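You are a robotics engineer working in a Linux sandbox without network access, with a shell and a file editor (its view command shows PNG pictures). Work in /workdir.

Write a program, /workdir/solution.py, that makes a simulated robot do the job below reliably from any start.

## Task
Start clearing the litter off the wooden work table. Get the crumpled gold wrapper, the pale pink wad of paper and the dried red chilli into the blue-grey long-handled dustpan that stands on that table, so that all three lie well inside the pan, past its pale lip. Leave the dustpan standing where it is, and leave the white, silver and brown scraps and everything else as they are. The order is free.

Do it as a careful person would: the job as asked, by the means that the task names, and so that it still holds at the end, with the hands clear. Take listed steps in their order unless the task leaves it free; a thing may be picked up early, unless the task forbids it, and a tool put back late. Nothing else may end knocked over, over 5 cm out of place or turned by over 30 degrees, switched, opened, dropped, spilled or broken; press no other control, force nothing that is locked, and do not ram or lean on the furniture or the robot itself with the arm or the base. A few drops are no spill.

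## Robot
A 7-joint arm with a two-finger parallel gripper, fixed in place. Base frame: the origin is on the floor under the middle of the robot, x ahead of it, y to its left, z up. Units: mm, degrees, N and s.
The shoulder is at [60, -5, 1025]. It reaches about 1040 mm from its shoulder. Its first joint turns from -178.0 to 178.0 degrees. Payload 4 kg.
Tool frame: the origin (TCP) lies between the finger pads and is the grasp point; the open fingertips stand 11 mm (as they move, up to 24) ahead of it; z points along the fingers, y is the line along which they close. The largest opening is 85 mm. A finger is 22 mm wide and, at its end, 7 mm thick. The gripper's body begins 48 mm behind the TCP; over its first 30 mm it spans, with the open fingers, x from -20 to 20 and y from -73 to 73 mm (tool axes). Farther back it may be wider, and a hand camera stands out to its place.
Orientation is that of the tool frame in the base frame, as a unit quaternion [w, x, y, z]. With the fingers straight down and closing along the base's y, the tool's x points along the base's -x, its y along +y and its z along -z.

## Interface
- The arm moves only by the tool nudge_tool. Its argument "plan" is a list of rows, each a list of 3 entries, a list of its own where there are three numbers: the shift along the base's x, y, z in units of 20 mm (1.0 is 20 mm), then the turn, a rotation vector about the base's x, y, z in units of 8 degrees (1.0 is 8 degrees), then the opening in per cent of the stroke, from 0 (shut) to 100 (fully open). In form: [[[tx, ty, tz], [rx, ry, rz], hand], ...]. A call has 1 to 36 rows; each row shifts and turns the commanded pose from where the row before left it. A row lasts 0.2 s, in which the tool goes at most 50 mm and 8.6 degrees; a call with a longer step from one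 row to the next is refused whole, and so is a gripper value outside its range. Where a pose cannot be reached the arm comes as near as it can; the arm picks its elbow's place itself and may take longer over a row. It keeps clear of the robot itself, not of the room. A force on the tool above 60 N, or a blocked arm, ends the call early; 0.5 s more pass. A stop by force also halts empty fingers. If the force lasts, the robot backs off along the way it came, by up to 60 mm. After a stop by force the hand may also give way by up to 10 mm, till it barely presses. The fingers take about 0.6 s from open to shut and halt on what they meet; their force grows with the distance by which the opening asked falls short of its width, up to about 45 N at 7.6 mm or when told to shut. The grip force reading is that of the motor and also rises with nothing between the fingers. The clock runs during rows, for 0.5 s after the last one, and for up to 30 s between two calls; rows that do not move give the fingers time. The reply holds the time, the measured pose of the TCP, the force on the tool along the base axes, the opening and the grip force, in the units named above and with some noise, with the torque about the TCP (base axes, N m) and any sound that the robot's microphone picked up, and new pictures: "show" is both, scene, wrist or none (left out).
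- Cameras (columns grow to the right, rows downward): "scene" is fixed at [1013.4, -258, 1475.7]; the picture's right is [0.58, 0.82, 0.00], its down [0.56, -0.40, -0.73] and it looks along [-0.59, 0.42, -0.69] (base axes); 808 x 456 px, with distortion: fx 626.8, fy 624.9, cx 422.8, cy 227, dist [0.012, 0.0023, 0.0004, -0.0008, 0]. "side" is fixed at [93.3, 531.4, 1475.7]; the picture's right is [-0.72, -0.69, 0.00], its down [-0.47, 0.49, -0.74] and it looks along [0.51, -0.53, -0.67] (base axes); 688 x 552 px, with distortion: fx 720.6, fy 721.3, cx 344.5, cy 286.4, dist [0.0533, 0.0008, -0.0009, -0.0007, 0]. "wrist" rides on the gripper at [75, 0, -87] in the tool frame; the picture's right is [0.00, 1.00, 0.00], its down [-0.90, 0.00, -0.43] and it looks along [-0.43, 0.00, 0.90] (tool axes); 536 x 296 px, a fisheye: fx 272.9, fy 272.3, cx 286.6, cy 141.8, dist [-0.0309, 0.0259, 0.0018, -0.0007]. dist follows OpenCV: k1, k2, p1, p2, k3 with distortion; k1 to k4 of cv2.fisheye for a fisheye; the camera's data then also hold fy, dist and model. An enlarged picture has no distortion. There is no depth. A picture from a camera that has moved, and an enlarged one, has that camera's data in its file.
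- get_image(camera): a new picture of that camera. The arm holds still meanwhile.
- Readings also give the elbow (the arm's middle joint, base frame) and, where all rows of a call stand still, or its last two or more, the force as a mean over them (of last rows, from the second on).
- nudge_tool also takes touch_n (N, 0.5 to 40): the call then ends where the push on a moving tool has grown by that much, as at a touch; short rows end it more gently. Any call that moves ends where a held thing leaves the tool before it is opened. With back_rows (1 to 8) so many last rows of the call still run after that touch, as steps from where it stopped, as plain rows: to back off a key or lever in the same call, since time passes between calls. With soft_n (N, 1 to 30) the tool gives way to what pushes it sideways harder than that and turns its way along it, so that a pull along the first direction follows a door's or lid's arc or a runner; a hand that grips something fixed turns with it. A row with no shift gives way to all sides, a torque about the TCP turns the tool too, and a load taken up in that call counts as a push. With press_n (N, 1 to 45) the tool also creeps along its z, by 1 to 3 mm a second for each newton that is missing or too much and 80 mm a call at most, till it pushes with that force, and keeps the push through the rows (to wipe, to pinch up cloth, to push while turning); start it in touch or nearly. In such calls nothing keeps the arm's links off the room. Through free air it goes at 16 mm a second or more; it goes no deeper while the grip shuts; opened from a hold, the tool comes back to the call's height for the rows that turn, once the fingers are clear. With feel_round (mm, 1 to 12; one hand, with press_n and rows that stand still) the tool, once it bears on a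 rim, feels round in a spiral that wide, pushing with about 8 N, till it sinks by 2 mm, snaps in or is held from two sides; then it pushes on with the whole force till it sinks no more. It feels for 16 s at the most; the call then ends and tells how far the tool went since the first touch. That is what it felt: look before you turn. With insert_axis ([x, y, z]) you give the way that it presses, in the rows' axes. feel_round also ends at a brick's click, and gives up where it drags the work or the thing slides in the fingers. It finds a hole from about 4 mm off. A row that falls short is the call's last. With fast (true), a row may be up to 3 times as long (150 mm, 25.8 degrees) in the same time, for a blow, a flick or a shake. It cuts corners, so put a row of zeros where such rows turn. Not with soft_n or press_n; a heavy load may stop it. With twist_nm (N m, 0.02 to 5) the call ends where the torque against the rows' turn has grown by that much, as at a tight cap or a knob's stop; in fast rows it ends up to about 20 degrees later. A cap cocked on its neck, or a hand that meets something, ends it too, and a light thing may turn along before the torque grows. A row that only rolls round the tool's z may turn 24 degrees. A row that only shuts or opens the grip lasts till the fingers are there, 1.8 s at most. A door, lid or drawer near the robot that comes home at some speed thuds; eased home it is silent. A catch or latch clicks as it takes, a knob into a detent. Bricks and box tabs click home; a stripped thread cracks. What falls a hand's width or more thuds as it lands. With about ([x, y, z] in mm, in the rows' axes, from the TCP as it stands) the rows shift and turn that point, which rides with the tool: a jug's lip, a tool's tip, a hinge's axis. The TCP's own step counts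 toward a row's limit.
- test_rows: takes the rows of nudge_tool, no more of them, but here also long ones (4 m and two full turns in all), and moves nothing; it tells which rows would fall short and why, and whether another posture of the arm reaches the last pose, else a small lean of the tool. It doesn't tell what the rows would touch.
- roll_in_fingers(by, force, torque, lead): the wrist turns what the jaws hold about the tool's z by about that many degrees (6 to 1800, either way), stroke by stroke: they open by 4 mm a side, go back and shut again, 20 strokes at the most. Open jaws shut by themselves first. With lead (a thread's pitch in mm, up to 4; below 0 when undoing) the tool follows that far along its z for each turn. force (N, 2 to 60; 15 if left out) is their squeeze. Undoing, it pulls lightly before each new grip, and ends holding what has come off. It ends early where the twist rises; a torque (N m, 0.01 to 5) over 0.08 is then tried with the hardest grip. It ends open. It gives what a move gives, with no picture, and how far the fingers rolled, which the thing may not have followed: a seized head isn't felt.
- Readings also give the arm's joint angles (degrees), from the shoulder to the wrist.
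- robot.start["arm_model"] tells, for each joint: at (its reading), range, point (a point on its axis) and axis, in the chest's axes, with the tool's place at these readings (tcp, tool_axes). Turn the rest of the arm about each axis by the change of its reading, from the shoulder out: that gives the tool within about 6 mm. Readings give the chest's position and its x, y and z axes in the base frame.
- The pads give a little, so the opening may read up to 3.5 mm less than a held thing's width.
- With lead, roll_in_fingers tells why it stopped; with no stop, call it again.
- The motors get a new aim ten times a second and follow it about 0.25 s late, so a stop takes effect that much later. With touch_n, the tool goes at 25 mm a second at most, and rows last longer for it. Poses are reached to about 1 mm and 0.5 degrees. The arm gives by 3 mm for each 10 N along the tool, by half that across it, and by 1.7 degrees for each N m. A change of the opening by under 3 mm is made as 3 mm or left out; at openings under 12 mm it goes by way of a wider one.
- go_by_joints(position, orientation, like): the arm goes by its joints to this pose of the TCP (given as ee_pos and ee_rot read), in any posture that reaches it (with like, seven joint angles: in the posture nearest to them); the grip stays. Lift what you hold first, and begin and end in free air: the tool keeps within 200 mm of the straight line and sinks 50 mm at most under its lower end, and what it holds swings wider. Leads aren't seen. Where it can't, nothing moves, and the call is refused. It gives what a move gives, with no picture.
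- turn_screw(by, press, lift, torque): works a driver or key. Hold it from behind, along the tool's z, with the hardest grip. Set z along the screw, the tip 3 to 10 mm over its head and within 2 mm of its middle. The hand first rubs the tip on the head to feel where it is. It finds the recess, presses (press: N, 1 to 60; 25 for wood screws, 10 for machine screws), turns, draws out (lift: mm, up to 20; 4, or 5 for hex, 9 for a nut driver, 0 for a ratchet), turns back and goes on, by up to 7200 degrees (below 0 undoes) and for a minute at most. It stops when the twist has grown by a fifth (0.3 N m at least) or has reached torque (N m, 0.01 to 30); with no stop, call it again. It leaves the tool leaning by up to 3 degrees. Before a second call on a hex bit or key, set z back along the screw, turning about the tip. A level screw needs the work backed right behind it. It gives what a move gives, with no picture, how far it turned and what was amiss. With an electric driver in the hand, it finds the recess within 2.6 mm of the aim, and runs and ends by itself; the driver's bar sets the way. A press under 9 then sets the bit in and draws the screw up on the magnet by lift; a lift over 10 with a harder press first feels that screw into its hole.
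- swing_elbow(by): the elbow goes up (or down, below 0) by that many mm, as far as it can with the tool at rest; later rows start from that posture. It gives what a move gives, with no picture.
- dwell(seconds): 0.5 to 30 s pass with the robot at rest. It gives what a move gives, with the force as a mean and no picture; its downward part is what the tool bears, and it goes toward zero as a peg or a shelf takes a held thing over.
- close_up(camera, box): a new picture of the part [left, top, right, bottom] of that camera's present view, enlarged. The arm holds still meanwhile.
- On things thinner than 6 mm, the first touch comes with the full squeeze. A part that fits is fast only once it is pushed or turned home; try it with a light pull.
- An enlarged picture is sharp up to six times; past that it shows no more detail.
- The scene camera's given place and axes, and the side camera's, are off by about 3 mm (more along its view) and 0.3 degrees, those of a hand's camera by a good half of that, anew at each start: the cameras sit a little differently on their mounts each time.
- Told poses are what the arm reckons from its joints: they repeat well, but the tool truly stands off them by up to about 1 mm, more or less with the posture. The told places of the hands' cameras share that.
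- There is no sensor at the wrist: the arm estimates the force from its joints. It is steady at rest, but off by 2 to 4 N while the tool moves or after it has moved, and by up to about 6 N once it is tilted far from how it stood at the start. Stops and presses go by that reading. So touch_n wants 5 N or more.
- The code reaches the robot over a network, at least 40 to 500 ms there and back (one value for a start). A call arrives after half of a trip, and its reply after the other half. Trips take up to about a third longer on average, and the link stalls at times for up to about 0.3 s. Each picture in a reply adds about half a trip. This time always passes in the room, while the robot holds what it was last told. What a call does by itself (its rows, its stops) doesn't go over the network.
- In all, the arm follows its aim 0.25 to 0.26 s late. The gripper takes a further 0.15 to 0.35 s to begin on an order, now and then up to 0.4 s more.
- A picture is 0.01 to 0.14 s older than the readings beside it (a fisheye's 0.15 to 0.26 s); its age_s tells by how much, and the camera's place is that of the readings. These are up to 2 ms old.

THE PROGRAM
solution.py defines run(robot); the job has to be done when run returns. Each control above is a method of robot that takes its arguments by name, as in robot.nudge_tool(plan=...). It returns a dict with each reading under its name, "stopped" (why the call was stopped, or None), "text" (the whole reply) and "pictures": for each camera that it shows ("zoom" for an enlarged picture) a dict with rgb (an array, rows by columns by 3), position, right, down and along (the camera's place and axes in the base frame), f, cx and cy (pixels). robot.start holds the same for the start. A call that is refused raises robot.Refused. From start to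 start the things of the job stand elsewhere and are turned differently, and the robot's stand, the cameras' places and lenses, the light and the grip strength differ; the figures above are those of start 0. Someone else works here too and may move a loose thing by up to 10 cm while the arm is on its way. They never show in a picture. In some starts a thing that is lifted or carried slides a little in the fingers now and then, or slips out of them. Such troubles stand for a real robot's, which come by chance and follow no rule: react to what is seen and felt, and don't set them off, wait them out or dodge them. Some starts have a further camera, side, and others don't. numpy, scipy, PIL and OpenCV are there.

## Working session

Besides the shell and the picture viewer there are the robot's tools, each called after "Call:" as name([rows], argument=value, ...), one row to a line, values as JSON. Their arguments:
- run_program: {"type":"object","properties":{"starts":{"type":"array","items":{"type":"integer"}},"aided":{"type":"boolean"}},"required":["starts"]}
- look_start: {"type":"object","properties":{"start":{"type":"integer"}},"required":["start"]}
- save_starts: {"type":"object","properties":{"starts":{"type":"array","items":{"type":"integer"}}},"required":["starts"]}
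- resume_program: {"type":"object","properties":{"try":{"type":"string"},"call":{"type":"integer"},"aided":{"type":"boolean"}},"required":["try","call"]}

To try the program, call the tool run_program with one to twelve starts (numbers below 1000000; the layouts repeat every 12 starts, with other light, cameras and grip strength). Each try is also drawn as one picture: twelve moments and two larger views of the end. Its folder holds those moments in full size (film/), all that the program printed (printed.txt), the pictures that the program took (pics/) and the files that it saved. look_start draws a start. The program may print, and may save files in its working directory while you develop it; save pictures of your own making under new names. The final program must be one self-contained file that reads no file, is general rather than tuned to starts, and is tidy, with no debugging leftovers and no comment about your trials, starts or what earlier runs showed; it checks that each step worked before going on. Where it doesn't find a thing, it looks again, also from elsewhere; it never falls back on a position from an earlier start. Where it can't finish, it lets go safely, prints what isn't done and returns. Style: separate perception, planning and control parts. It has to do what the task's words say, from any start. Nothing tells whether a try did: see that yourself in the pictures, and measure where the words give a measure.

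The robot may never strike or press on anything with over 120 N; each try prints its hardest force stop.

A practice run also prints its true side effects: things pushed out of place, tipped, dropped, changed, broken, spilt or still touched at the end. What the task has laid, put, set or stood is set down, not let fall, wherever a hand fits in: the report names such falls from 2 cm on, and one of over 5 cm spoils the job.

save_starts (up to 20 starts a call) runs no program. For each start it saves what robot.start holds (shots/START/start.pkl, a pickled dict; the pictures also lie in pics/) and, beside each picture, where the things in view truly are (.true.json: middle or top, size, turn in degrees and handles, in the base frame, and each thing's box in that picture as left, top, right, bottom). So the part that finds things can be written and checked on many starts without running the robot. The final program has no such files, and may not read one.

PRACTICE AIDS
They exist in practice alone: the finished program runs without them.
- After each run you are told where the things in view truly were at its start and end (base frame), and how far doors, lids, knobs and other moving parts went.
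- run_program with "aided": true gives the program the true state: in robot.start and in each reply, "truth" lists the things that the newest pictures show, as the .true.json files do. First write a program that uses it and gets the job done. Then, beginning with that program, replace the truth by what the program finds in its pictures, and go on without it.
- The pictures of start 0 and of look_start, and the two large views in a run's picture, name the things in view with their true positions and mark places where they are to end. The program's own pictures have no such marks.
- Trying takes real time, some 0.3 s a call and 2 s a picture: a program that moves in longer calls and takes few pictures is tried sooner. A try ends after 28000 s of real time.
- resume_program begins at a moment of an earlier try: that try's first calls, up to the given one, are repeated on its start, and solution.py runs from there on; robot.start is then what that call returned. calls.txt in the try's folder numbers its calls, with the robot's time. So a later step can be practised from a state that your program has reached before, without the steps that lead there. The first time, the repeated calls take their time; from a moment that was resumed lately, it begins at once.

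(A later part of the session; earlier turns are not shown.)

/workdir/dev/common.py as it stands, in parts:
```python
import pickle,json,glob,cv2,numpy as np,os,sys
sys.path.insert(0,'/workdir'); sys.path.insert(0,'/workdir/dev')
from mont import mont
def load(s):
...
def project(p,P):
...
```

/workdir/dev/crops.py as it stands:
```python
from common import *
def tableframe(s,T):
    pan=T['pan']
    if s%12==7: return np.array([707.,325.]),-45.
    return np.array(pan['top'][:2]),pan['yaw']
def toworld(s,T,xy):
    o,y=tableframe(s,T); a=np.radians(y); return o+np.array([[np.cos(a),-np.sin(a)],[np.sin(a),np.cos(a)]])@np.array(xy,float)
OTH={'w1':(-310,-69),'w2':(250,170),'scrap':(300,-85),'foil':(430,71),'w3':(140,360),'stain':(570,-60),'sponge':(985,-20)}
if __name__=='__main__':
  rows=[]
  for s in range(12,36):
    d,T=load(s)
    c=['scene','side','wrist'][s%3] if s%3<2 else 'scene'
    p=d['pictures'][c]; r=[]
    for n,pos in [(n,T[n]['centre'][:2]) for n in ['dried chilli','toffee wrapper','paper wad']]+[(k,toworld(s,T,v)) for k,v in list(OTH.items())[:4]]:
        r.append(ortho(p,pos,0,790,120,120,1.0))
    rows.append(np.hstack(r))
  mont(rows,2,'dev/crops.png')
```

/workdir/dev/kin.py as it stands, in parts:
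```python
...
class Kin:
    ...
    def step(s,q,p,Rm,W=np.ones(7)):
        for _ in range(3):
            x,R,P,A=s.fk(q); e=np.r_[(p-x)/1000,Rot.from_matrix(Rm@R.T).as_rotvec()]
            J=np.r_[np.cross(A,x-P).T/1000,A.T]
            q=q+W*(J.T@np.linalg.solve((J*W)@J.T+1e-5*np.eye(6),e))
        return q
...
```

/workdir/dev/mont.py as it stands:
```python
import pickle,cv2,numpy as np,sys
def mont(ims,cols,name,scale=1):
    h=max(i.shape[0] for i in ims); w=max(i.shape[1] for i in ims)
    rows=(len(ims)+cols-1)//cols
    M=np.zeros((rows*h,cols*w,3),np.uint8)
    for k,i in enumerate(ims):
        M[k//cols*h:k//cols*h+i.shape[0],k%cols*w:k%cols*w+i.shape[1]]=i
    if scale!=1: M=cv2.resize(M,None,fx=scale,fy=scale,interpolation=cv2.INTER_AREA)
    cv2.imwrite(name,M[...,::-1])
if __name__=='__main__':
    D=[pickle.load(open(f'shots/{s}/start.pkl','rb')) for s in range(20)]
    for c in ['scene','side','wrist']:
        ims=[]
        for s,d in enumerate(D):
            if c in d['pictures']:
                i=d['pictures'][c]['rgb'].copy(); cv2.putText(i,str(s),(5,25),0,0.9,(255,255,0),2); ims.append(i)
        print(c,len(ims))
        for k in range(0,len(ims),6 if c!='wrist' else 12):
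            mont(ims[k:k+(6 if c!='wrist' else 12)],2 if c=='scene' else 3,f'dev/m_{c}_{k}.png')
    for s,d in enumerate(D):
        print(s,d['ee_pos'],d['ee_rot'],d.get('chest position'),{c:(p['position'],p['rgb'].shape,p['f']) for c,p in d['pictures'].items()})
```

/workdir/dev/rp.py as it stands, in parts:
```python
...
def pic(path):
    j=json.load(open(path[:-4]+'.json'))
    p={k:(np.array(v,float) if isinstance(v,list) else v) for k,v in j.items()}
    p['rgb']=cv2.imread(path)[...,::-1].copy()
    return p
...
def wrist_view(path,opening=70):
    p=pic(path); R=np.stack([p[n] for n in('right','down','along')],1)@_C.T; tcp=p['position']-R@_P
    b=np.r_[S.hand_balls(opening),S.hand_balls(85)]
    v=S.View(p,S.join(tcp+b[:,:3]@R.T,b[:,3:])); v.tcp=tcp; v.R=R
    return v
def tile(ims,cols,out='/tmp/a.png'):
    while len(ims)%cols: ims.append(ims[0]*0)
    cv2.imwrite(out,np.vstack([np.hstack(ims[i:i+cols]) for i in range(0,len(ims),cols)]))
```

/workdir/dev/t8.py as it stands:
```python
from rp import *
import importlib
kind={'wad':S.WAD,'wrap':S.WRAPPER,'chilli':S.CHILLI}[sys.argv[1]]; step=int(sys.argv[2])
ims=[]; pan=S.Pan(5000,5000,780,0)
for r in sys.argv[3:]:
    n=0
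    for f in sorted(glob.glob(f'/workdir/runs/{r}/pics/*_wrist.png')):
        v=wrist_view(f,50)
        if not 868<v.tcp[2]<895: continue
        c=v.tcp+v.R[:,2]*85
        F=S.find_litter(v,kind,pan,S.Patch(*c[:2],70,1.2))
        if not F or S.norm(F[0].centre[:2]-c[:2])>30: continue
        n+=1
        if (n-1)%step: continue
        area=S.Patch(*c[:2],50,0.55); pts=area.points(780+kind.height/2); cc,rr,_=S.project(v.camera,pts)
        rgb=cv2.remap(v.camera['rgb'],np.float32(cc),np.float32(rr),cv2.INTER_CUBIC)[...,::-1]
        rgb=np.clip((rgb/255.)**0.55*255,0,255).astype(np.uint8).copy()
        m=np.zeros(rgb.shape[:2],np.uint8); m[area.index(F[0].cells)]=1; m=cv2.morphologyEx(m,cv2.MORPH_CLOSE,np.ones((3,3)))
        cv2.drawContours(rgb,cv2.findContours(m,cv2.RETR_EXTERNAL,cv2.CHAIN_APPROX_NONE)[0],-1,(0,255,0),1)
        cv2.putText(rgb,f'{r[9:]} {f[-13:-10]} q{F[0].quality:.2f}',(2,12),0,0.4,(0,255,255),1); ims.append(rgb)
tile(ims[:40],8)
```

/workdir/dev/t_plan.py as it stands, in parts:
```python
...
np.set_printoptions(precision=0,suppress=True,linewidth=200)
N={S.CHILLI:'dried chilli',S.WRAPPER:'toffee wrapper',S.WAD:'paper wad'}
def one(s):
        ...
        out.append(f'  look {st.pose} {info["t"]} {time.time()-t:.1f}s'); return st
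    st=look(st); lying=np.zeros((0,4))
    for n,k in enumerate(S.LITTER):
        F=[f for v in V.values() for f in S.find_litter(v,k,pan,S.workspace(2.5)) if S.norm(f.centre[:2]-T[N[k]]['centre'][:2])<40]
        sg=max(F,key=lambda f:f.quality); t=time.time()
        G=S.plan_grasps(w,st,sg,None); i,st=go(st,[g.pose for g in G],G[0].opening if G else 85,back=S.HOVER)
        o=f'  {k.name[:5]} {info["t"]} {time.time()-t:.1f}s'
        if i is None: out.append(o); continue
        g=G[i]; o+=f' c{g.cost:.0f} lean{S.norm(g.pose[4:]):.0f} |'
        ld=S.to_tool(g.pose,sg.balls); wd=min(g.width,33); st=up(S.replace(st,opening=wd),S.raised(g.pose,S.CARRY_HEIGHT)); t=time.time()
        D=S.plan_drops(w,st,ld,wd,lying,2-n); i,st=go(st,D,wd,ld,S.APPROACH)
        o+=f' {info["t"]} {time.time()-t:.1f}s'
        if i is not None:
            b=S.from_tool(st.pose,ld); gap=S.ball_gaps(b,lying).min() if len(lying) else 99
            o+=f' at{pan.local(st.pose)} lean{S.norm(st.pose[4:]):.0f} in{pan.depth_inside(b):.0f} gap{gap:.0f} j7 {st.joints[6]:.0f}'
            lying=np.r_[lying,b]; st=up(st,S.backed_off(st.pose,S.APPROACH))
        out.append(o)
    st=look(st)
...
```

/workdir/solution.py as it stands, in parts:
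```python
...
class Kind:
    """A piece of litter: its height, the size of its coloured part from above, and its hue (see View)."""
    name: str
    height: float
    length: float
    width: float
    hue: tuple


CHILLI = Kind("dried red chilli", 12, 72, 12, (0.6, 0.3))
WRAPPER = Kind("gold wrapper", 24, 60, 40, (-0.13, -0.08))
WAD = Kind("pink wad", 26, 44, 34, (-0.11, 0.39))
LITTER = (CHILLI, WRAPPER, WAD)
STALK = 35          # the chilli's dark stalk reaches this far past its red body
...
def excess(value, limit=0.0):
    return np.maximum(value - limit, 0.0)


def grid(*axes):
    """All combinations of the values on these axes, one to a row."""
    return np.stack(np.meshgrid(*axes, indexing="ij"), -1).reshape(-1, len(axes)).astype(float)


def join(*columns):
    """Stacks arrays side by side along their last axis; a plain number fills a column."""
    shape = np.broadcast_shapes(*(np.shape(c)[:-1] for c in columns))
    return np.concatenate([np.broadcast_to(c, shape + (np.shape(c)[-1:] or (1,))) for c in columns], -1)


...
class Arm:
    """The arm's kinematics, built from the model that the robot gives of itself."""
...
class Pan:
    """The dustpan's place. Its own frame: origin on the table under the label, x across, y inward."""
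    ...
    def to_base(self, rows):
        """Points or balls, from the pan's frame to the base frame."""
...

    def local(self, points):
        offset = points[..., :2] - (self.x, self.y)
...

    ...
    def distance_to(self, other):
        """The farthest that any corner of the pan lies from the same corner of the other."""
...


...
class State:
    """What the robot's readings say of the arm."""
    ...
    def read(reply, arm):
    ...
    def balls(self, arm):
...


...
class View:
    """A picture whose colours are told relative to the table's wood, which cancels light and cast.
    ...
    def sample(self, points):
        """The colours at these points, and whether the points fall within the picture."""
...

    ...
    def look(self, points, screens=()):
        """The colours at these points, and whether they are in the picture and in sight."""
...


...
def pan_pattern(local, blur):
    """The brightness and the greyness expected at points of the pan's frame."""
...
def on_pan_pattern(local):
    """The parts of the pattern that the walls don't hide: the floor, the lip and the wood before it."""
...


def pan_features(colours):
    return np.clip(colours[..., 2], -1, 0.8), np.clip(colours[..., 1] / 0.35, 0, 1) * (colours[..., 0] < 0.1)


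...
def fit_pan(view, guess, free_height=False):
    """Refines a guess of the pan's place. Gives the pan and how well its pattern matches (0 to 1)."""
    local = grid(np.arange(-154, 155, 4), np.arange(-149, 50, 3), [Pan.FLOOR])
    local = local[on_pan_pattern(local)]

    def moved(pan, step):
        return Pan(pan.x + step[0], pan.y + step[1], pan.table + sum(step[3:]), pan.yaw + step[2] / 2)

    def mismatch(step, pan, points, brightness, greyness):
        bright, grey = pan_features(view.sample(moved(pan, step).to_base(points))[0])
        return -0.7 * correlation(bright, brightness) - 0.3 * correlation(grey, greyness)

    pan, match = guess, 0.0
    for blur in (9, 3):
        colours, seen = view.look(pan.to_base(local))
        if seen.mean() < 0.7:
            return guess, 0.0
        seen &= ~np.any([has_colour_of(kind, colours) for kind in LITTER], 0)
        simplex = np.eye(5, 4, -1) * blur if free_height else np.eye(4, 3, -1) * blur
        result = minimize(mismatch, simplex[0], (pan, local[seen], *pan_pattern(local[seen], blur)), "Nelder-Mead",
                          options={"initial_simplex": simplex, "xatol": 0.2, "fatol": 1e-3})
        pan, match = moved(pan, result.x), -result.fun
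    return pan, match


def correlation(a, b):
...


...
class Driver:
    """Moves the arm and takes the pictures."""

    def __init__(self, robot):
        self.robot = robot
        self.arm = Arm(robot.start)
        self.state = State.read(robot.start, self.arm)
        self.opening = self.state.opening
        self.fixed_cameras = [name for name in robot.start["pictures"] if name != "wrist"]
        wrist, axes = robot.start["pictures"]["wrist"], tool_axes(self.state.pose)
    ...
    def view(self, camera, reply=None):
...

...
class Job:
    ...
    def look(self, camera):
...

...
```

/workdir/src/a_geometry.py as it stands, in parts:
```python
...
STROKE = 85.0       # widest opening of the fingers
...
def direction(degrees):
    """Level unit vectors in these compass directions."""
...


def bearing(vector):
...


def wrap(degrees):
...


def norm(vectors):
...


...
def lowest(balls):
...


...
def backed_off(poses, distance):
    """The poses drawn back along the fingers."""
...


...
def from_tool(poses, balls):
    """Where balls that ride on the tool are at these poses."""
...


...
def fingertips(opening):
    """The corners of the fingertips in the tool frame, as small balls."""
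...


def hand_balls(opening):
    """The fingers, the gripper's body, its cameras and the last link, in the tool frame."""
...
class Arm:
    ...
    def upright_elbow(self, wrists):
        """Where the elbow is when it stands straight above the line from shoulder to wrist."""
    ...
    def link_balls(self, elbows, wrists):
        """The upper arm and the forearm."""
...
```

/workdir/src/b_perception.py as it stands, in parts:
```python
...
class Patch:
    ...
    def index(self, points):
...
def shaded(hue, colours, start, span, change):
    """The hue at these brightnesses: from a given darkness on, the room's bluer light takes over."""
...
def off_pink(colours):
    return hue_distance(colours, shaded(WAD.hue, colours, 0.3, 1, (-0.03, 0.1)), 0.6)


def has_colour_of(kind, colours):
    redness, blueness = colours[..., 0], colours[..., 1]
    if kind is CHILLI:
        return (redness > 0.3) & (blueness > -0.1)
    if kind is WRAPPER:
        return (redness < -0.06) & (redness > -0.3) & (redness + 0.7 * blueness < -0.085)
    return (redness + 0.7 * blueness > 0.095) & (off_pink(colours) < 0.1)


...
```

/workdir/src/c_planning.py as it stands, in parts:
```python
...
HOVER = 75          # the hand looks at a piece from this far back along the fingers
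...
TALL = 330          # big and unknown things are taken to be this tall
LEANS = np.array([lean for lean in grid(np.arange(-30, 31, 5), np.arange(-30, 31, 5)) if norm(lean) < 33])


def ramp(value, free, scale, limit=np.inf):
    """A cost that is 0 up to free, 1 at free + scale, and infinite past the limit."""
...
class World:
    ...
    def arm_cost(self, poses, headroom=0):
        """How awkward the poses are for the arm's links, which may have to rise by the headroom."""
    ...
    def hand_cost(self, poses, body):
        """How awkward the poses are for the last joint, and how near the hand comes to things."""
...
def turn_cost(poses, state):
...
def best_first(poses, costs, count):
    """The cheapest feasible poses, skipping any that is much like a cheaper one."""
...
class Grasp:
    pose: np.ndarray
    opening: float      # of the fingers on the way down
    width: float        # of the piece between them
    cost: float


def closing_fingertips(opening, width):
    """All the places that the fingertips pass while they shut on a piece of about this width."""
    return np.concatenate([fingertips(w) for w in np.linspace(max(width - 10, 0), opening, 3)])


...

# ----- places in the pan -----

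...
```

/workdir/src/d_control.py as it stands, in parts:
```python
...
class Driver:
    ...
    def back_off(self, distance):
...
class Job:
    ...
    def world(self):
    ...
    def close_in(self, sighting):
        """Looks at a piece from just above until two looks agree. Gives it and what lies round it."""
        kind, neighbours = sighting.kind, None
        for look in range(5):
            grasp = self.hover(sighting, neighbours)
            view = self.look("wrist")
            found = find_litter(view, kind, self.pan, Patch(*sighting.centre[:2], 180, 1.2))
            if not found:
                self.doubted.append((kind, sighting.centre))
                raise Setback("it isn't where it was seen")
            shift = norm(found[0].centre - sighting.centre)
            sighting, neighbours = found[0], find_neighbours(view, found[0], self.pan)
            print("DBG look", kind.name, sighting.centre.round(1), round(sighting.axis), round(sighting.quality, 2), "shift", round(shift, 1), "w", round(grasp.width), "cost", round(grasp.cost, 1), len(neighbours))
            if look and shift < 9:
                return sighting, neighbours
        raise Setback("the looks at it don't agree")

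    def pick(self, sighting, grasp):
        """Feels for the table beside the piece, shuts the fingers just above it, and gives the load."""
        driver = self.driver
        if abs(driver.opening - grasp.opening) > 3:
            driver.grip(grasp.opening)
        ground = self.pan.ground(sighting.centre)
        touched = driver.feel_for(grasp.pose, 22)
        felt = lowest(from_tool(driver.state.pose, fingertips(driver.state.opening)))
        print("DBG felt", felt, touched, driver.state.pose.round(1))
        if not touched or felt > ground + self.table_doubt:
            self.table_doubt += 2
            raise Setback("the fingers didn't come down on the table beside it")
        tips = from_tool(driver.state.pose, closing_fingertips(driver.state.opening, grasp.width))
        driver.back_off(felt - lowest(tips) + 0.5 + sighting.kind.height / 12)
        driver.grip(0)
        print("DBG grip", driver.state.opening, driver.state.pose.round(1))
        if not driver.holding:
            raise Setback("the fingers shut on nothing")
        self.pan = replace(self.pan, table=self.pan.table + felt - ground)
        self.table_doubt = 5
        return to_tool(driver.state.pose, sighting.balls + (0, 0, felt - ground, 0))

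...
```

View /tmp/a.png

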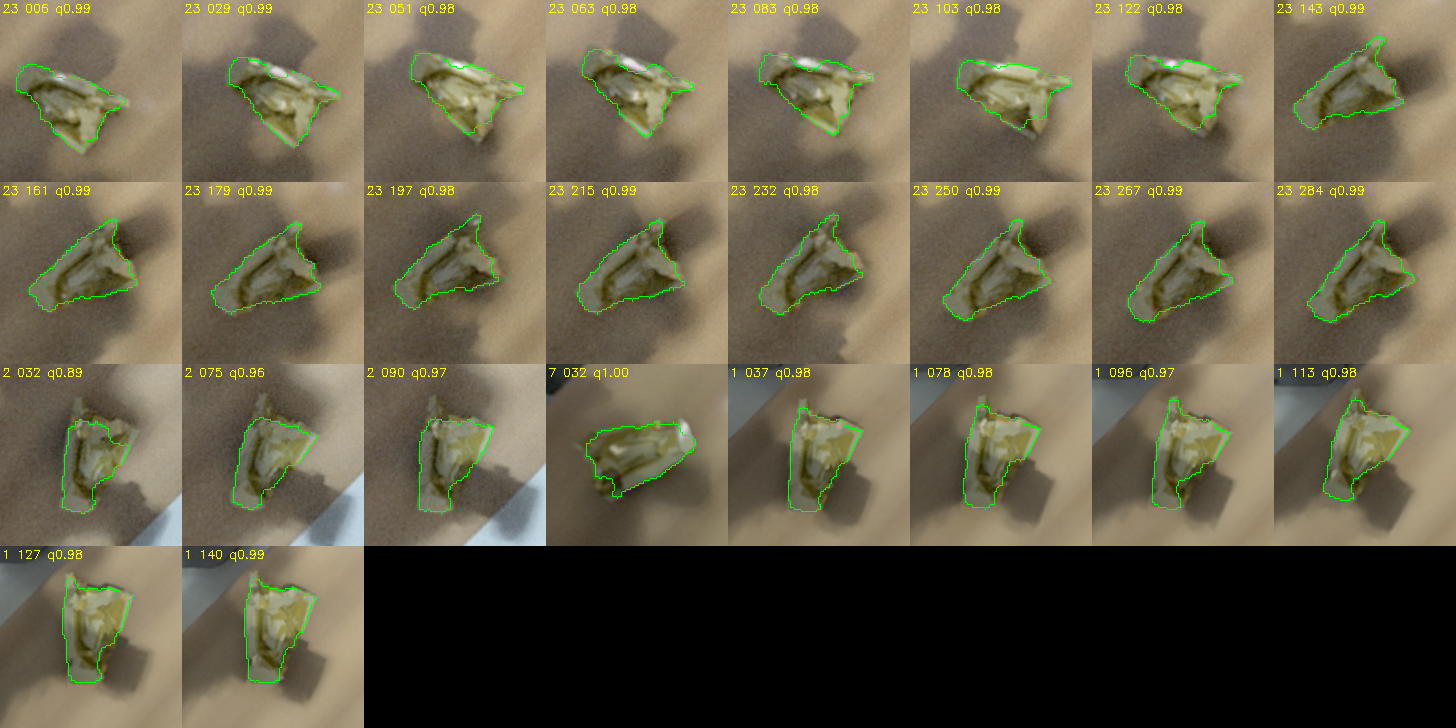

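```bash
cd /workdir; cp -r src /tmp/src_v2; python3 - <<'E'
import re
def sub(path, old, new):
    s=open(path).read()
    assert s.count(old)==1, (path, old, s.count(old))
    open(path,'w').write(s.replace(old,new))
A,B,C,D=[f'src/{n}.py' for n in('a_geometry','b_perception','c_planning','d_control')]
sub(A,'''    """A piece of litter: its height, the size of its coloured part from above, and its hue (see View)."""
    name: str
    height: float
    length: float
    width: float
    hue: tuple


CHILLI = Kind("dried red chilli", 12, 72, 12, (0.6, 0.3))
WRAPPER = Kind("gold wrapper", 24, 60, 40, (-0.13, -0.08))
WAD = Kind("pink wad", 26, 44, 34, (-0.11, 0.39))
''','''    """A piece of litter, and the way to hold it."""
    name: str
    height: float
    length: float       # of its coloured part, seen from above
    width: float
    hue: tuple          # see View
    grip_angle: float   # from its length to the line along which the fingers close
    leeway: float       # how far that angle may well be off
    grip_width: float   # the opening of the fingers when they are shut on it


# The wrapper is a wedge that squeezes out of a grip across its sides, so it is held end to end.
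CHILLI = Kind("dried red chilli", 12, 72, 12, (0.6, 0.3), grip_angle=90, leeway=8, grip_width=13)
WRAPPER = Kind("gold wrapper", 24, 60, 40, (-0.13, -0.08), grip_angle=-8, leeway=5, grip_width=60)
WAD = Kind("pink wad", 26, 44, 34, (-0.11, 0.39), grip_angle=90, leeway=25, grip_width=21)
''')
sub(B,'''def pan_features(colours):''','''def pan_outline():
    """Points just within the pan's outline, in its own frame. From no side does wood show at them."""
    rim = Pan(0, 0, 0, 0).rim()[::2, :3] * (0.96, 0.96, 0.92)
    return np.r_[rim, join(rim[:, :2], Pan.FLOOR), grid(np.arange(-128, 129, 16), [Pan.LIP_FRONT + 6], [Pan.FLOOR])]


def pan_features(colours):''')
sub(B,'''    local = local[on_pan_pattern(local)]

    def moved(pan, step):
        return Pan(pan.x + step[0], pan.y + step[1], pan.table + sum(step[3:]), pan.yaw + step[2] / 2)

    def mismatch(step, pan, points, brightness, greyness):
        bright, grey = pan_features(view.sample(moved(pan, step).to_base(points))[0])
        return -0.7 * correlation(bright, brightness) - 0.3 * correlation(grey, greyness)
''','''    local, outline = local[on_pan_pattern(local)], pan_outline()

    def moved(pan, step):
        return Pan(pan.x + step[0], pan.y + step[1], pan.table + sum(step[3:]), pan.yaw + step[2] / 2)

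    def mismatch(step, pan, points, edge, brightness, greyness):
        bright, grey = pan_features(view.sample(moved(pan, step).to_base(np.r_[points, edge]))[0])
        count = len(points)
        return (np.sum(excess(0.6 - grey[count:])) / len(outline)
                - 0.7 * correlation(bright[:count], brightness) - 0.3 * correlation(grey[:count], greyness))
''')
sub(B,'''        simplex = np.eye(5, 4, -1) * blur if free_height else np.eye(4, 3, -1) * blur
        result = minimize(mismatch, simplex[0], (pan, local[seen], *pan_pattern(local[seen], blur)), "Nelder-Mead",
                          options={"initial_simplex": simplex, "xatol": 0.2, "fatol": 1e-3})
''','''        edge = outline[view.look(pan.to_base(outline))[1]]
        simplex = np.eye(5, 4, -1) * blur if free_height else np.eye(4, 3, -1) * blur
        result = minimize(mismatch, simplex[0], (pan, local[seen], edge, *pan_pattern(local[seen], blur)),
                          "Nelder-Mead", options={"initial_simplex": simplex, "xatol": 0.2, "fatol": 1e-3})
''')
E
sh dev/build.sh; cp solution.py /tmp/sol_new.py; cat /tmp/src_v2/{a_geometry,b_perception,c_planning,d_control}.py > /tmp/sol_old.py; cat dev/build.sh
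cat > dev/t11.py <<'E'
import sys; sys.path.insert(0,'/workdir/dev'); sys.path.insert(0,'/tmp')
from common import *
import solution as S, sol_old as O
from multiprocessing import Pool
np.set_printoptions(precision=2,suppress=True,linewidth=200)
def one(s):
    d,T=load(s); arm=S.Arm(d); st=S.State.read(d,arm); out=[]
    for M in (O,S):
        tp=M.Pan(*T['pan']['top'][:2],780,T['pan']['yaw'])
        for c in ['scene','side']:
            v=M.View(d['pictures'][c],st.balls(arm))
            p,m=M.fit_pan(v,M.replace(tp,x=tp.x+5,y=tp.y-4))
            p2,m2=M.fit_pan(v,M.replace(tp,x=tp.x+5,y=tp.y-4,table=770),True)
            out.append([m,p.distance_to(tp),m2,p2.distance_to(tp),abs(p2.table-780)])
    return out
R=np.array(Pool(2).map(one,range(60)))
for i,n in enumerate(['old scene','old side','new scene','new side']):
    r=R[:,i]; r=r[r[:,0]>0]; print(n,len(r),'min',r.min(0),'med',np.median(r,0),'max',r.max(0))
E
python3 dev/t11.py; head -40 runs/008_start11/calls.txt | cut -c1-120; grep -n "track\|pan" runs/008_start11/printed.txt | cut -c1-120
```

```text
#!/bin/sh
cd /workdir; cat src/*.py > solution.py
old scene 60 min [0.87 1.05 0.87 2.54 0.18] med [0.95 6.53 0.95 6.94 5.86] max [ 0.96 18.79  0.97 20.86 26.8 ]
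old side 60 min [0.86 0.72 0.86 1.13 0.22] med [0.94 3.99 0.94 6.37 4.1 ] max [ 0.96 10.42  0.96 40.3  25.72]
new scene 60 min [0.82 1.56 0.83 1.14 0.09] med [0.94 6.33 0.94 7.5  4.57] max [ 0.95 18.63  0.95 16.93 17.91]
new side 60 min [0.85 0.83 0.85 0.96 0.05] med [0.93 4.21 0.93 6.61 4.98] max [ 0.95 10.4   0.95 22.31 23.29]
1 6.1 s nudge_tool
2 6.5 s get_image
3 7.4 s get_image
4 12.1 s nudge_tool
5 12.5 s get_image
6 14.9 s nudge_tool
7 15.4 s get_image
8 17.7 s nudge_tool
9 23.7 s nudge_tool
10 25.4 s nudge_tool
11 27.3 s nudge_tool
12 29.6 s nudge_tool
13 30.0 s get_image
14 30.7 s get_image
15 36.6 s nudge_tool
16 37.0 s get_image
17 37.6 s get_image
18 42.4 s nudge_tool
19 44.1 s nudge_tool
20 45.8 s nudge_tool
21 47.9 s nudge_tool
22 48.3 s get_image
23 49.4 s get_image
24 50.1 s get_image
25 50.8 s get_image
26 56.7 s nudge_tool
27 57.1 s get_image
28 59.5 s nudge_tool
29 59.9 s get_image
30 62.5 s nudge_tool
31 63.8 s nudge_tool
32 70.1 s nudge_tool
33 71.8 s nudge_tool
34 73.7 s nudge_tool
35 76.0 s nudge_tool
36 76.4 s get_image
37 77.1 s get_image
38 83.0 s nudge_tool
39 83.5 s get_image
40 84.1 s get_image
2:DBG pan [634.6 323.8 783.3 314.9] 0.93
3:DBG track scene [634.3 319.2 783.3 315.7] 0.92 7 False
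11:DBG track scene [631.2 320.2 780.2 315.2] 0.95 6 False
13:DBG track scene [631.7 319.5 780.2 316.1] 0.89 9 False
15:DBG track scene [631.4 319.  780.2 316.5] 0.87 11 False
23:DBG track scene [631.1 320.2 780.4 315.1] 0.94 5 False
25:DBG track side [671.6 291.2 780.4 316.2] 0.79 53 True
30:gold wrapper: it couldn't be set down in the pan
38:DBG track scene [640.6 308.2 780.4 319.3] 0.89 45 True
41:DBG track scene [639.7 308.7 780.4 319.1] 0.82 1 False
51:DBG track side [683.1 280.  780.6 319.9] 0.79 53 True
59:DBG track scene [640.4 307.8 780.6 319.2] 0.94 53 True
61:DBG track side [652.5 306.9 780.6 319.2] 0.89 12 False
63:DBG track side [654.5 304.8 780.6 319.4] 0.88 15 False
69:DBG pan [672.8 292.8 780.6 321.4] 0.73
70:DBG inpan dried red chilli [  6. -40.] 0.78 33
71:DBG inpan gold wrapper [65. 17.] 0.99 19
72:DBG inpan pink wad [19. -1.] 0.97 72
73:All three pieces lie well inside the dustpan.
```

```bash
cd /workdir; cat > dev/t12.py <<'E'
from rp import *
sys.path.insert(0,'/tmp'); import sol_old as O
from common import load
np.set_printoptions(precision=0,suppress=True,linewidth=200)
for r in sys.argv[1:]:
    s=int(r.split('start')[1]); d,T=load(s); arm=S.Arm(d)
    fs=sorted(glob.glob(f'/workdir/runs/{r}/pics/*.png')); last=None; print('==',r)
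    for f in fs:
        n=int(f.split('/')[-1][:3])
        if n==0: continue
        if 'wrist' in f:
            w=wrist_view(f,40); last=n
            wr=w.tcp-w.R[:,2]*S.WRIST_BACK; balls=np.r_[w.robot_balls-(0,0,0,3),arm.link_balls(arm.upright_elbow(wr),wr)]
            if w.tcp[2]<930: continue
        elif last is None or n-last>2: continue
        o=f'{f[-13:-4]:9s} hand{S.Pan(*T["pan"]["top"][:2],780,T["pan"]["yaw"]).local(w.tcp)} '
        for M in (O,S):
            tp=M.Pan(*T['pan']['top'][:2],780,T['pan']['yaw'])
            p,m=M.fit_pan(M.View(pic(f),balls),tp)
            o+=f'| {m:.2f} d{p.distance_to(tp):.0f} {tp.local(np.array([p.x,p.y]))}'
        if m>0: print(o)
E
cd dev; python3 t12.py 008_start11 008_start2 008_start7
```

```text
== 008_start11
003_wrist hand[ -37. -147.] | 0.92 d4 [ 1. -1.]| 0.93 d2 [ 0. -1.]
004_scene hand[ -37. -147.] | 0.93 d9 [ 0. -7.]| 0.91 d9 [ 0. -7.]
019_scene hand[ -97. -354.] | 0.95 d8 [-0. -7.]| 0.94 d9 [-0. -7.]
023_scene hand[ -1. -50.] | 0.88 d9 [ 0. -7.]| 0.86 d9 [ 0. -7.]
/032_side hand[ -1. -49.] | 0.80 d50 [46.  1.]| 0.76 d11 [7. 1.]
048_scene hand[-196. -242.] | 0.94 d7 [-0. -7.]| 0.93 d8 [-0. -7.]
/053_side hand[36. -6.] | 0.79 d51 [48.  2.]| 0.73 d11 [8. 2.]
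/057_side hand[86. -2.] | 0.66 d9 [6. 2.]| 0.65 d6 [4. 3.]
/064_side hand[86. -1.] | 0.66 d8 [6. 3.]| 0.65 d6 [5. 3.]
089_scene hand[276. -25.] | 0.79 d41 [-24. -11.]| 0.85 d30 [14. -9.]
097_scene hand[ 301. -237.] | 0.94 d31 [16. -9.]| 0.92 d32 [ 15. -10.]
/098_side hand[ 301. -237.] | 0.91 d31 [21. -0.]| 0.93 d31 [21. -0.]
128_scene hand[ 235. -362.] | 0.94 d31 [15. -9.]| 0.93 d30 [ 14. -10.]
/132_side hand[36. -8.] | 0.89 d35 [24. -0.]| 0.88 d35 [22. -0.]
145_wrist hand[ 60. -66.] | 0.76 d31 [20.  2.]| 0.74 d30 [17.  2.]
== 008_start2
003_wrist hand[   8. -104.] | 0.80 d4 [ 1. -1.]| 0.77 d6 [ 3. -1.]
004_scene hand[   8. -104.] | 0.81 d3 [-0.  1.]| 0.81 d3 [-1.  1.]
017_scene hand[ -15. -331.] | 0.95 d2 [-1. -0.]| 0.94 d2 [-1. -0.]
021_scene hand[ -8. -29.] | 0.83 d36 [34. -0.]| 0.78 d4 [ 0. -1.]
060_scene hand[ 275. -374.] | 0.94 d1 [-1. -0.]| 0.94 d2 [-1. -0.]
064_scene hand[14. -5.] | 0.82 d44 [43. -0.]| 0.81 d4 [ 0. -1.]
101_scene hand[  38. -174.] | 0.89 d1 [-1.  0.]| 0.88 d2 [-1. -0.]
104_scene hand[-17.   6.] | 0.87 d9 [ 7. -0.]| 0.87 d4 [ 1. -1.]
111_wrist hand[  32. -101.] | 0.61 d3 [ 1. -0.]| 0.59 d3 [ 2. -1.]
== 008_start7
003_wrist hand[176.  59.] | 0.81 d35 [-33.  -1.]| 0.83 d9 [-7. -1.]
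004_scene hand[176.  59.] | 0.93 d5 [5. 2.]| 0.92 d5 [5. 2.]
018_scene hand[ 97. 378.] | 0.93 d6 [5. 2.]| 0.93 d5 [5. 2.]
023_scene hand[44. -6.] | 0.93 d4 [3. 2.]| 0.92 d5 [4. 2.]
044_scene hand[215. 335.] | 0.93 d5 [4. 2.]| 0.92 d5 [4. 2.]
048_scene hand[  2. -29.] | 0.91 d4 [3. 2.]| 0.91 d4 [3. 2.]
069_scene hand[-254.  206.] | 0.92 d5 [4. 2.]| 0.92 d4 [4. 2.]
074_scene hand[73. 13.] | 0.92 d5 [4. 2.]| 0.92 d5 [4. 2.]
081_wrist hand[173.  54.] | 0.85 d3 [-2. -1.]| 0.84 d9 [-6. -1.]
```

```bash
cd /workdir; cat > dev/ed.py <<'E'
def sub(path, old, new):
    s=open(path).read()
    assert s.count(old)==1, (path, old, s.count(old))
    open(path,'w').write(s.replace(old,new))
A,B,C,D=[f'/workdir/src/{n}.py' for n in('a_geometry','b_perception','c_planning','d_control')]
E
python3 - <<'E'
import sys; sys.path.insert(0,'dev')
from ed import *
sub(B,"shaded(WAD.hue, colours, 0.3, 1, (-0.03, 0.1)), 0.6)","shaded(WAD.hue, colours, 0.3, 1, (0, 0.06)), 0.6)")
sub(B,"(off_pink(colours) < 0.1)","(off_pink(colours) < 0.125)")
s=open(C).read()
i=s.index('def closing_fingertips'); j=s.index('# ----- places in the pan')
s=s[:i]+'''def closing_fingertips(opening, kind):
    """All the places that the fingertips pass while they shut on a piece."""
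    return np.concatenate([fingertips(width) for width in np.linspace(kind.grip_width, opening, 3)])


def plan_grasps(world, state, sighting, neighbours):
    """Ways to take a piece with both fingertips down at the table, the best first."""
    kind, ground = sighting.kind, world.pan.ground(sighting.centre)
    facing = bearing(sighting.centre - world.arm.shoulder)
    others = cKDTree(neighbours[:, :2]) if neighbours is not None and len(neighbours) else None
    options = []
    for turn in np.arange(-180, 180, 10):
        askew = abs(wrap(2 * turn)) / 2
        heading = facing + wrap(sighting.axis + kind.grip_angle + 90 + turn - facing)
        sides = direction([heading, heading + 90])
        along, across = sides @ (sighting.cells - sighting.centre[:2]).T
        between = abs(along) < 16
        low, high = np.percentile(across[between] if between.any() else across, [0.5, 99.5])
        width = max(high - low, kind.grip_width)
        leans = GRASP_LEANS @ sides
        poses = join(sighting.centre + join(sides[1] * (low + high) / 2, 0), heading, leans)
        sinking = (lowest(from_tool(poses, fingertips(kind.grip_width))) - ground) / np.cos(np.radians(norm(leans)))
        poses = backed_off(poses, -sinking[:, None])
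        uneven = width * abs(np.sin(np.radians(GRASP_LEANS[:, 1])))
        shared = (world.arm_cost(poses, HOVER) + turn_cost(poses, state) + ramp(norm(leans), 0, 10)
                  + ramp(uneven, 0, 1.5) + width / 10 + ramp(width, 68, 4) + min(ramp(askew, 0, kind.leeway), 40))
        for slack, narrowness in ((30, 0), (16, 1.5)):
            opening = min(width + slack, STROKE)
            tips = from_tool(poses, closing_fingertips(opening, kind))
            placed = backed_off(poses, excess(ground - lowest(tips))[:, None])
            off_table = -world.within_table[world.area.index(tips)].min(-1)
            costs = (shared + narrowness + world.hand_cost(placed, hand_balls(opening))
                     + np.minimum(ramp(off_table, -5, 12), 4))
            if others is not None:
                costs += ramp(-others.query(tips[..., :2])[0].min(-1), -14, 5)
            options += [Grasp(pose, opening, cost) for pose, cost in zip(placed, costs)]
    chosen = best_first(np.array([g.pose for g in options]), np.array([g.cost for g in options]), 4)
    return [options[i] for i in chosen]


'''+s[j:]
open(C,'w').write(s)
sub(C,"    width: float        # of the piece between them\n","")
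sub(C,"if norm(lean) < 33])\n","if norm(lean) < 33])\nGRASP_LEANS = grid(np.arange(-30, 31, 5), [-20, -14, -9, -5, -2, 0, 2, 5, 9, 14, 20])   # along the tool's x and y\n")
sub(D,'''closing_fingertips(driver.state.opening, grasp.width))
        driver.back_off(felt - lowest(tips) + 0.5 + sighting.kind.height / 12)''','''closing_fingertips(driver.state.opening, sighting.kind))
        driver.back_off(felt - lowest(tips) + 0.8)''')
sub(D,'''"w", round(grasp.width), ''','''"op", round(grasp.opening), ''')
sub('dev/t_plan.py',"wd=min(g.width,33)","wd=k.grip_width")
sub('dev/t_plan.py',"lean{S.norm(g.pose[4:]):.0f} |'","lean{S.direction([g.pose[3],g.pose[3]+90])@g.pose[4:]} ask{S.wrap(2*(g.pose[3]+90-sg.axis-k.grip_angle))/2:.0f} op{g.opening:.0f} |'")
E
sh dev/build.sh; python3 dev/t8.py wad 2 011_start12 011_start25 008_start2 008_start7 008_start11 008_start1; python3 dev/t_perc.py "range(60)"
```

```text
dried red chilli scene 60 q pct [ 0.  79.3 92.2] err [19.2 28.3] weak [(12, 0.0)]
dried red chilli side 60 q pct [68.5 80.8 95.2] err [19.  25.7] weak []
dried red chilli wrist 42 q pct [86.9 92.3 97.8] err [20.1 26. ] weak []
gold wrapper scene 60 q pct [50.8 92.  97.6] err [ 7.9 24.6] weak []
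gold wrapper side 60 q pct [46.4 93.8 98.3] err [ 8.  25.1] weak [(45, 0.46)]
gold wrapper wrist 22 q pct [90.  94.5 98.3] err [ 7.8 15.6] weak []
pink wad scene 59 q pct [46.5 89.  96.5] err [ 5.  12.6] weak [(14, 0.47)]
pink wad side 60 q pct [77.6 87.4 95.4] err [ 5.5 17.1] weak []
pink wad wrist 24 q pct [89.6 91.9 96.9] err [4.7 8.8] weak []
FP [(1, 'scene', 'pink ', [([-55.0, 211.0], 0.23), ([577.0, -1141.0], 0.2)]), (2, 'scene', 'pink ', [([-55.0, -1172.0], 0.33), ([-379.0, -1237.0], 0.21), ([-493.0, -1231.0], 0.2)]), (3, 'side', 'pink ', [([-74.0, 309.0], 0.25)]), (4, 'scene', 'pink ', [([-69.0, 196.0], 0.33), ([562.0, -905.0], 0.31)]), (4, 'side', 'pink ', [([-183.0, -958.0], 0.32), ([-85.0, 183.0], 0.25)]), (6, 'scene', 'pink ', [([-67.0, 246.0], 0.58), ([250.0, -1367.0], 0.23)]), (7, 'side', 'pink ', [([91.0, -239.0], 0.56)]), (8, 'scene', 'gold ', [([-251.0, -1260.0], 0.49), ([-209.0, -1542.0], 0.47), ([-206.0, -1265.0], 0.32), ([-207.0, -1365.0], 0.24)]), (8, 'scene', 'pink ', [([-565.0, -959.0], 0.34)]), (8, 'side', 'pink ', [([-313.0, -1196.0], 0.3)]), (12, 'scene', 'dried', [([26.0, -247.0], 0.84)]), (19, 'scene', 'pink ', [([107.0, -208.0], 0.67)]), (22, 'scene', 'gold ', [([-265.0, -839.0], 0.31), ([-255.0, -890.0], 0.26)]), (22, 'scene', 'pink ', [([-299.0, -836.0], 0.31)]), (22, 'side', 'pink ', [([-80.0, 245.0], 0.21)]), (25, 'scene', 'pink ', [([-34.0, 204.0], 0.39)]), (31, 'scene', 'pink ', [([294.0, 1225.0], 0.26)]), (31, 'wrist', 'pink ', [([1.0, 132.0], 0.36)]), (32, 'scene', 'pink ', [([-91.0, 296.0], 0.59)]), (34, 'scene', 'pink ', [([217.0, -1109.0], 0.23)]), (34, 'side', 'pink ', [([-321.0, -401.0], 0.27), ([-230.0, -903.0], 0.25)]), (38, 'scene', 'pink ', [([-83.0, 255.0], 0.36)]), (39, 'side', 'pink ', [([-81.0, 285.0], 0.77)]), (41, 'wrist',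 'dried', [([185.0, -132.0], 0.64)]), (42, 'scene', 'pink ', [([-71.0, 188.0], 0.23)]), (43, 'scene', 'pink ', [([92.0, 821.0], 0.22)]), (47, 'scene', 'pink ', [([-76.0, 188.0], 0.31), ([-67.0, 246.0], 0.28), ([256.0, -1234.0], 0.22)]), (47, 'side', 'gold ', [([-417.0, -506.0], 0.49)]), (52, 'scene', 'gold ', [([133.0, -1487.0], 0.74), ([121.0, -1422.0], 0.44), ([-13.0, -1198.0], 0.22)]), (55, 'wrist', 'pink ', [([7.0, 131.0], 0.29)]), (57, 'side', 'pink ', [([-196.0, -1470.0], 0.26)]), (58, 'scene', 'pink ', [([-55.0, 200.0], 0.27)])]
```

View /tmp/a.png

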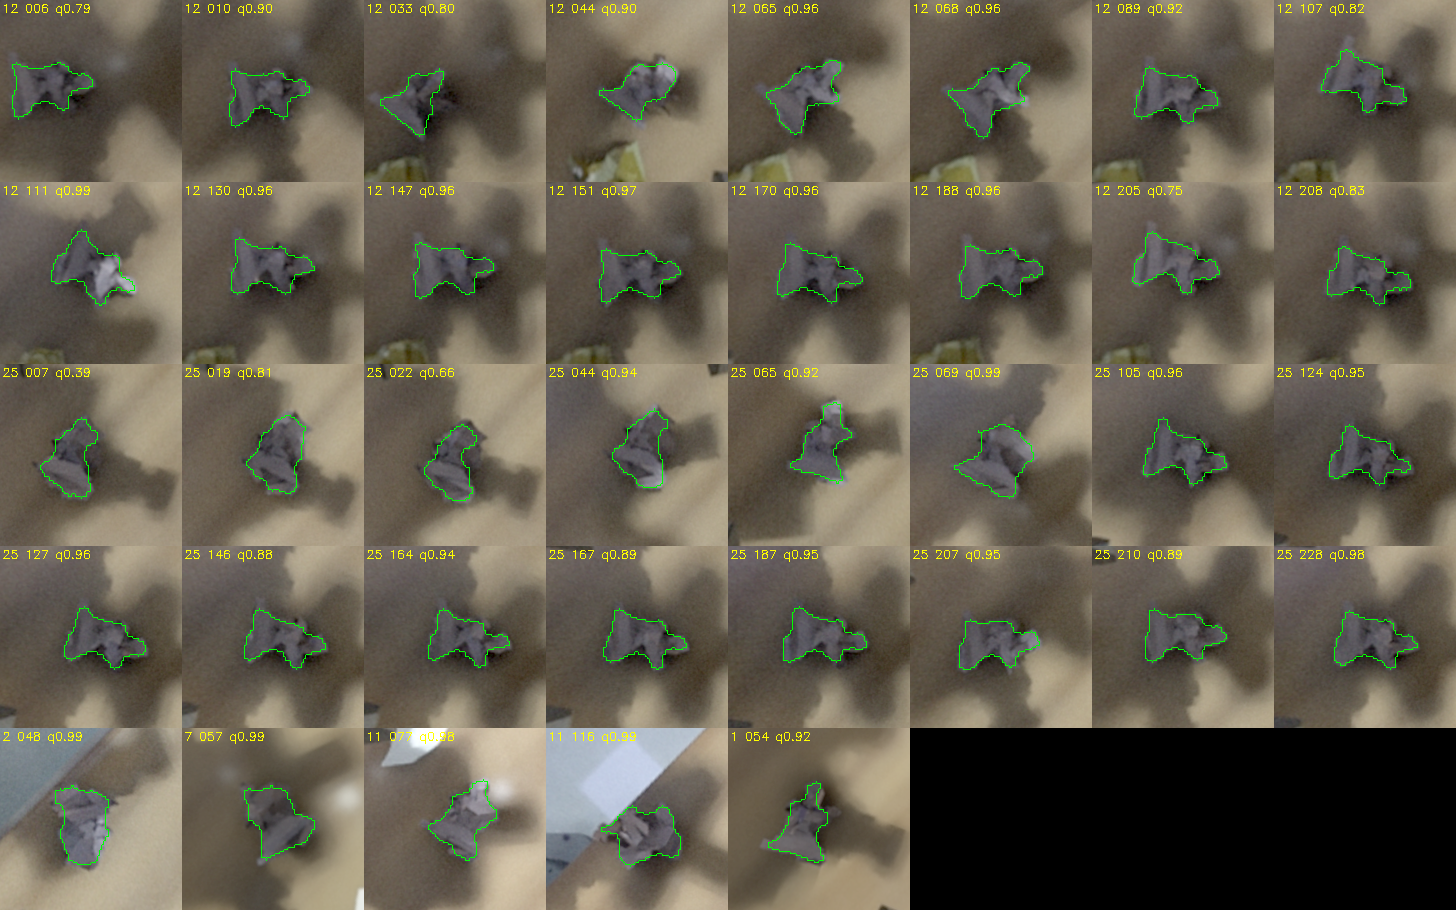

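```bash
cd /workdir; cat > dev/t13.py <<'E'
import sys; sys.path.insert(0,'/workdir/dev')
from common import *
from rp import tile
import solution as S
ims=[]
for s,c,xy in [(7,'side',(91,-239)),(19,'scene',(107,-208)),(39,'side',(-81,285)),(6,'scene',(-67,246)),(32,'scene',(-91,296)),(25,'scene',(-34,204)),(41,'wrist',(185,-132)),(12,'scene',(26,-247)),(31,'wrist',(1,132)),(14,'scene',None)]:
    d,T=load(s); tp=S.Pan(*T['pan']['top'][:2],780,T['pan']['yaw'])
    P=tp.to_base(np.array([*xy,13.])) if xy else np.array(T['paper wad']['centre'],float)
    u,v=project(d['pictures'][c],P); im=d['pictures'][c]['rgb'][...,::-1]
    crop=cv2.getRectSubPix(np.ascontiguousarray(im),(70,70),(float(u),float(v))); crop=cv2.resize(crop,None,fx=4,fy=4,interpolation=cv2.INTER_CUBIC)
    cv2.circle(crop,(140,140),50,(0,255,0),1); cv2.putText(crop,f'{s} {c}',(2,14),0,0.5,(0,255,255),1); ims.append(crop)
tile(ims,5)
E
python3 dev/t13.py; python3 dev/t_plan.py "range(12)" | grep -v look
```

```text
== 0
  dried #0 maxz370 len281 bin288 0.5s c2 lean[0. 0.] ask0 op45 | #0 maxz73 len246 bin83 0.6s at[-12. -12.] lean5 in33 gap99 j7 46
  gold  #0 maxz93 len240 bin83 0.8s c7 lean[0. 0.] ask0 op85 | #0 maxz66 len230 bin105 0.6s at[-60. -36.] lean0 in28 gap24 j7 -60
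  pink  #0 maxz99 len351 bin104 0.6s c4 lean[0. 0.] ask-10 op66 | #0 maxz73 len363 bin152 0.7s at[48.  0.] lean5 in36 gap26 j7 -80
== 1
  dried #0 maxz370 len287 bin223 0.7s c2 lean[0. 0.] ask0 op43 | #0 maxz73 len234 bin147 0.8s at[ 12. -12.] lean5 in30 gap99 j7 -30
  gold  #0 maxz93 len349 bin137 0.7s c6 lean[0. 0.] ask0 op85 | #0 maxz66 len327 bin145 0.5s at[ 48. -36.] lean0 in34 gap17 j7 53
  pink  #0 maxz99 len242 bin145 0.7s c4 lean[0. 0.] ask0 op65 | #0 maxz73 len308 bin88 0.5s at[-60. -24.] lean5 in31 gap21 j7 71
== 2
  dried #0 maxz370 len353 bin263 0.6s c2 lean[0. 0.] ask0 op44 | #0 maxz73 len301 bin138 0.7s at[-12. -24.] lean5 in35 gap99 j7 -27
  gold  #0 maxz93 len170 bin130 0.7s c7 lean[0. 0.] ask-0 op85 | #0 maxz69 len151 bin172 0.6s at[ 48. -36.] lean5 in31 gap13 j7 -81
  pink  #0 maxz99 len411 bin172 0.6s c6 lean[ 5. -0.] ask-20 op66 | #0 maxz73 len488 bin71 0.6s at[-48.  -0.] lean10 in40 gap13 j7 55
== 3
  dried #0 maxz370 len436 bin282 0.7s c2 lean[0. 0.] ask0 op43 | #0 maxz72 len346 bin163 0.8s at[ -0. -48.] lean0 in34 gap99 j7 -49
  gold  #0 maxz93 len445 bin156 0.7s c10 lean[0. 0.] ask0 op85 | #0 maxz69 len492 bin129 0.7s at[24. 12.] lean5 in51 gap28 j7 -91
  pink  #0 maxz101 len280 bin133 0.8s c4 lean[0. 0.] ask-0 op66 | #0 maxz73 len299 bin104 0.7s at[-36.   0.] lean5 in53 gap17 j7 -38
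== 4
  dried #0 maxz370 len319 bin217 0.8s c2 lean[0. 0.] ask0 op43 | #0 maxz72 len300 bin125 0.9s at[-12. -12.] lean0 in36 gap99 j7 -38
  gold  #0 maxz107 len429 bin91 0.7s c7 lean[0. 0.] ask0 op85 | #0 maxz69 len437 bin97 0.6s at[ 36. -36.] lean0 in36 gap15 j7 46
  pink  #0 maxz99 len338 bin142 0.7s c4 lean[0. 0.] ask0 op64 | #0 maxz79 len416 bin79 0.7s at[-48.  12.] lean7 in39 gap15 j7 -93
== 5
  dried #0 maxz370 len309 bin314 0.6s c3 lean[-0. -2.] ask0 op43 | #0 maxz73 len393 bin147 0.7s at[ 12. -12.] lean5 in31 gap99 j7 -31
  gold  #0 maxz93 len350 bin137 0.6s c6 lean[0. 0.] ask0 op85 | #0 maxz66 len324 bin145 0.6s at[ 48. -36.] lean0 in34 gap17 j7 48
  pink  #0 maxz99 len227 bin145 0.7s c3 lean[0. 0.] ask-0 op59 | #0 maxz72 len297 bin91 0.6s at[-60. -12.] lean0 in29 gap26 j7 -67
== 6
  dried #0 maxz370 len357 bin261 0.8s c3 lean[0. 0.] ask-0 op43 | #0 maxz72 len370 bin135 0.9s at[  0. -12.] lean0 in47 gap99 j7 -31
  gold  #0 maxz93 len416 bin124 0.7s c7 lean[0. 0.] ask0 op85 | #0 maxz67 len418 bin132 0.7s at[ 48. -36.] lean5 in32 gap19 j7 64
  pink  #0 maxz99 len435 bin133 0.8s c3 lean[0. 0.] ask-0 op55 | #0 maxz73 len510 bin54 0.7s at[-48.  12.] lean7 in44 gap20 j7 47
== 7
  dried #0 maxz370 len430 bin181 0.7s c2 lean[0. 0.] ask0 op45 | #0 maxz161 len695 bin72 1.3s at[ 24. -12.] lean15 in33 gap99 j7 74
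  gold  #2 maxz248 len676 bin70 3.8s c8 lean[-10.   0.] ask0 op85 | #0 maxz141 len1154 bin71 1.3s at[-24. -36.] lean25 in28 gap21 j7 -22
  pink  #1 maxz160 len994 bin111 2.9s c8 lean[15. -2.] ask-20 op61 | #0 maxz148 len969 bin67 1.3s at[72. 12.] lean5 in19 gap26 j7 106
== 8
  dried #0 maxz370 len282 bin246 0.6s c1 lean[0. 0.] ask0 op43 | #0 maxz72 len196 bin104 0.8s at[ 12. -12.] lean0 in33 gap99 j7 61
  gold  #0 maxz93 len404 bin100 0.7s c6 lean[0. 0.] ask0 op85 | #0 maxz68 len424 bin103 0.7s at[-60. -36.] lean5 in27 gap24 j7 87
  pink  #0 maxz99 len457 bin102 0.7s c5 lean[0. 0.] ask-0 op70 | #0 maxz73 len474 bin152 0.6s at[48. 12.] lean10 in42 gap12 j7 -33
== 9
  dried #0 maxz370 len304 bin299 0.8s c3 lean[ 0. -2.] ask0 op43 | #0 maxz73 len378 bin147 0.9s at[ 12. -12.] lean5 in31 gap99 j7 -29
  gold  #0 maxz93 len493 bin133 0.8s c6 lean[0. 0.] ask0 op85 | #0 maxz66 len495 bin169 0.7s at[ 48. -36.] lean0 in32 gap12 j7 -94
  pink  #0 maxz104 len510 bin174 0.8s c3 lean[0. 0.] ask-10 op61 | #0 maxz74 len589 bin91 0.7s at[-60. -12.] lean0 in32 gap27 j7 -64
== 10
  dried #0 maxz370 len333 bin336 0.7s c1 lean[0. 0.] ask0 op43 | #0 maxz72 len327 bin158 0.8s at[ -0. -48.] lean0 in39 gap99 j7 -69
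  gold  #0 maxz93 len400 bin123 0.8s c7 lean[0. 0.] ask0 op85 | #0 maxz69 len450 bin140 0.7s at[36.  0.] lean7 in47 gap19 j7 -14
  pink  #0 maxz99 len490 bin155 0.7s c3 lean[0. 0.] ask-0 op59 | #0 maxz73 len535 bin93 0.6s at[-48.  -0.] lean5 in44 gap25 j7 -64
== 11
  dried #0 maxz370 len349 bin263 0.7s c1 lean[0. 0.] ask0 op43 | #0 maxz72 len358 bin94 0.8s at[  0. -12.] lean0 in44 gap99 j7 86
  gold  #0 maxz93 len309 bin94 0.7s c6 lean[0. 0.] ask0 op85 | #0 maxz69 len252 bin111 0.7s at[-48. -36.] lean5 in26 gap17 j7 -4
  pink  #0 maxz117 len333 bin117 0.7s c6 lean[-15.  -0.] ask10 op63 | #0 maxz75 len548 bin155 0.7s at[60. 12.] lean5 in30 gap28 j7 -64
```

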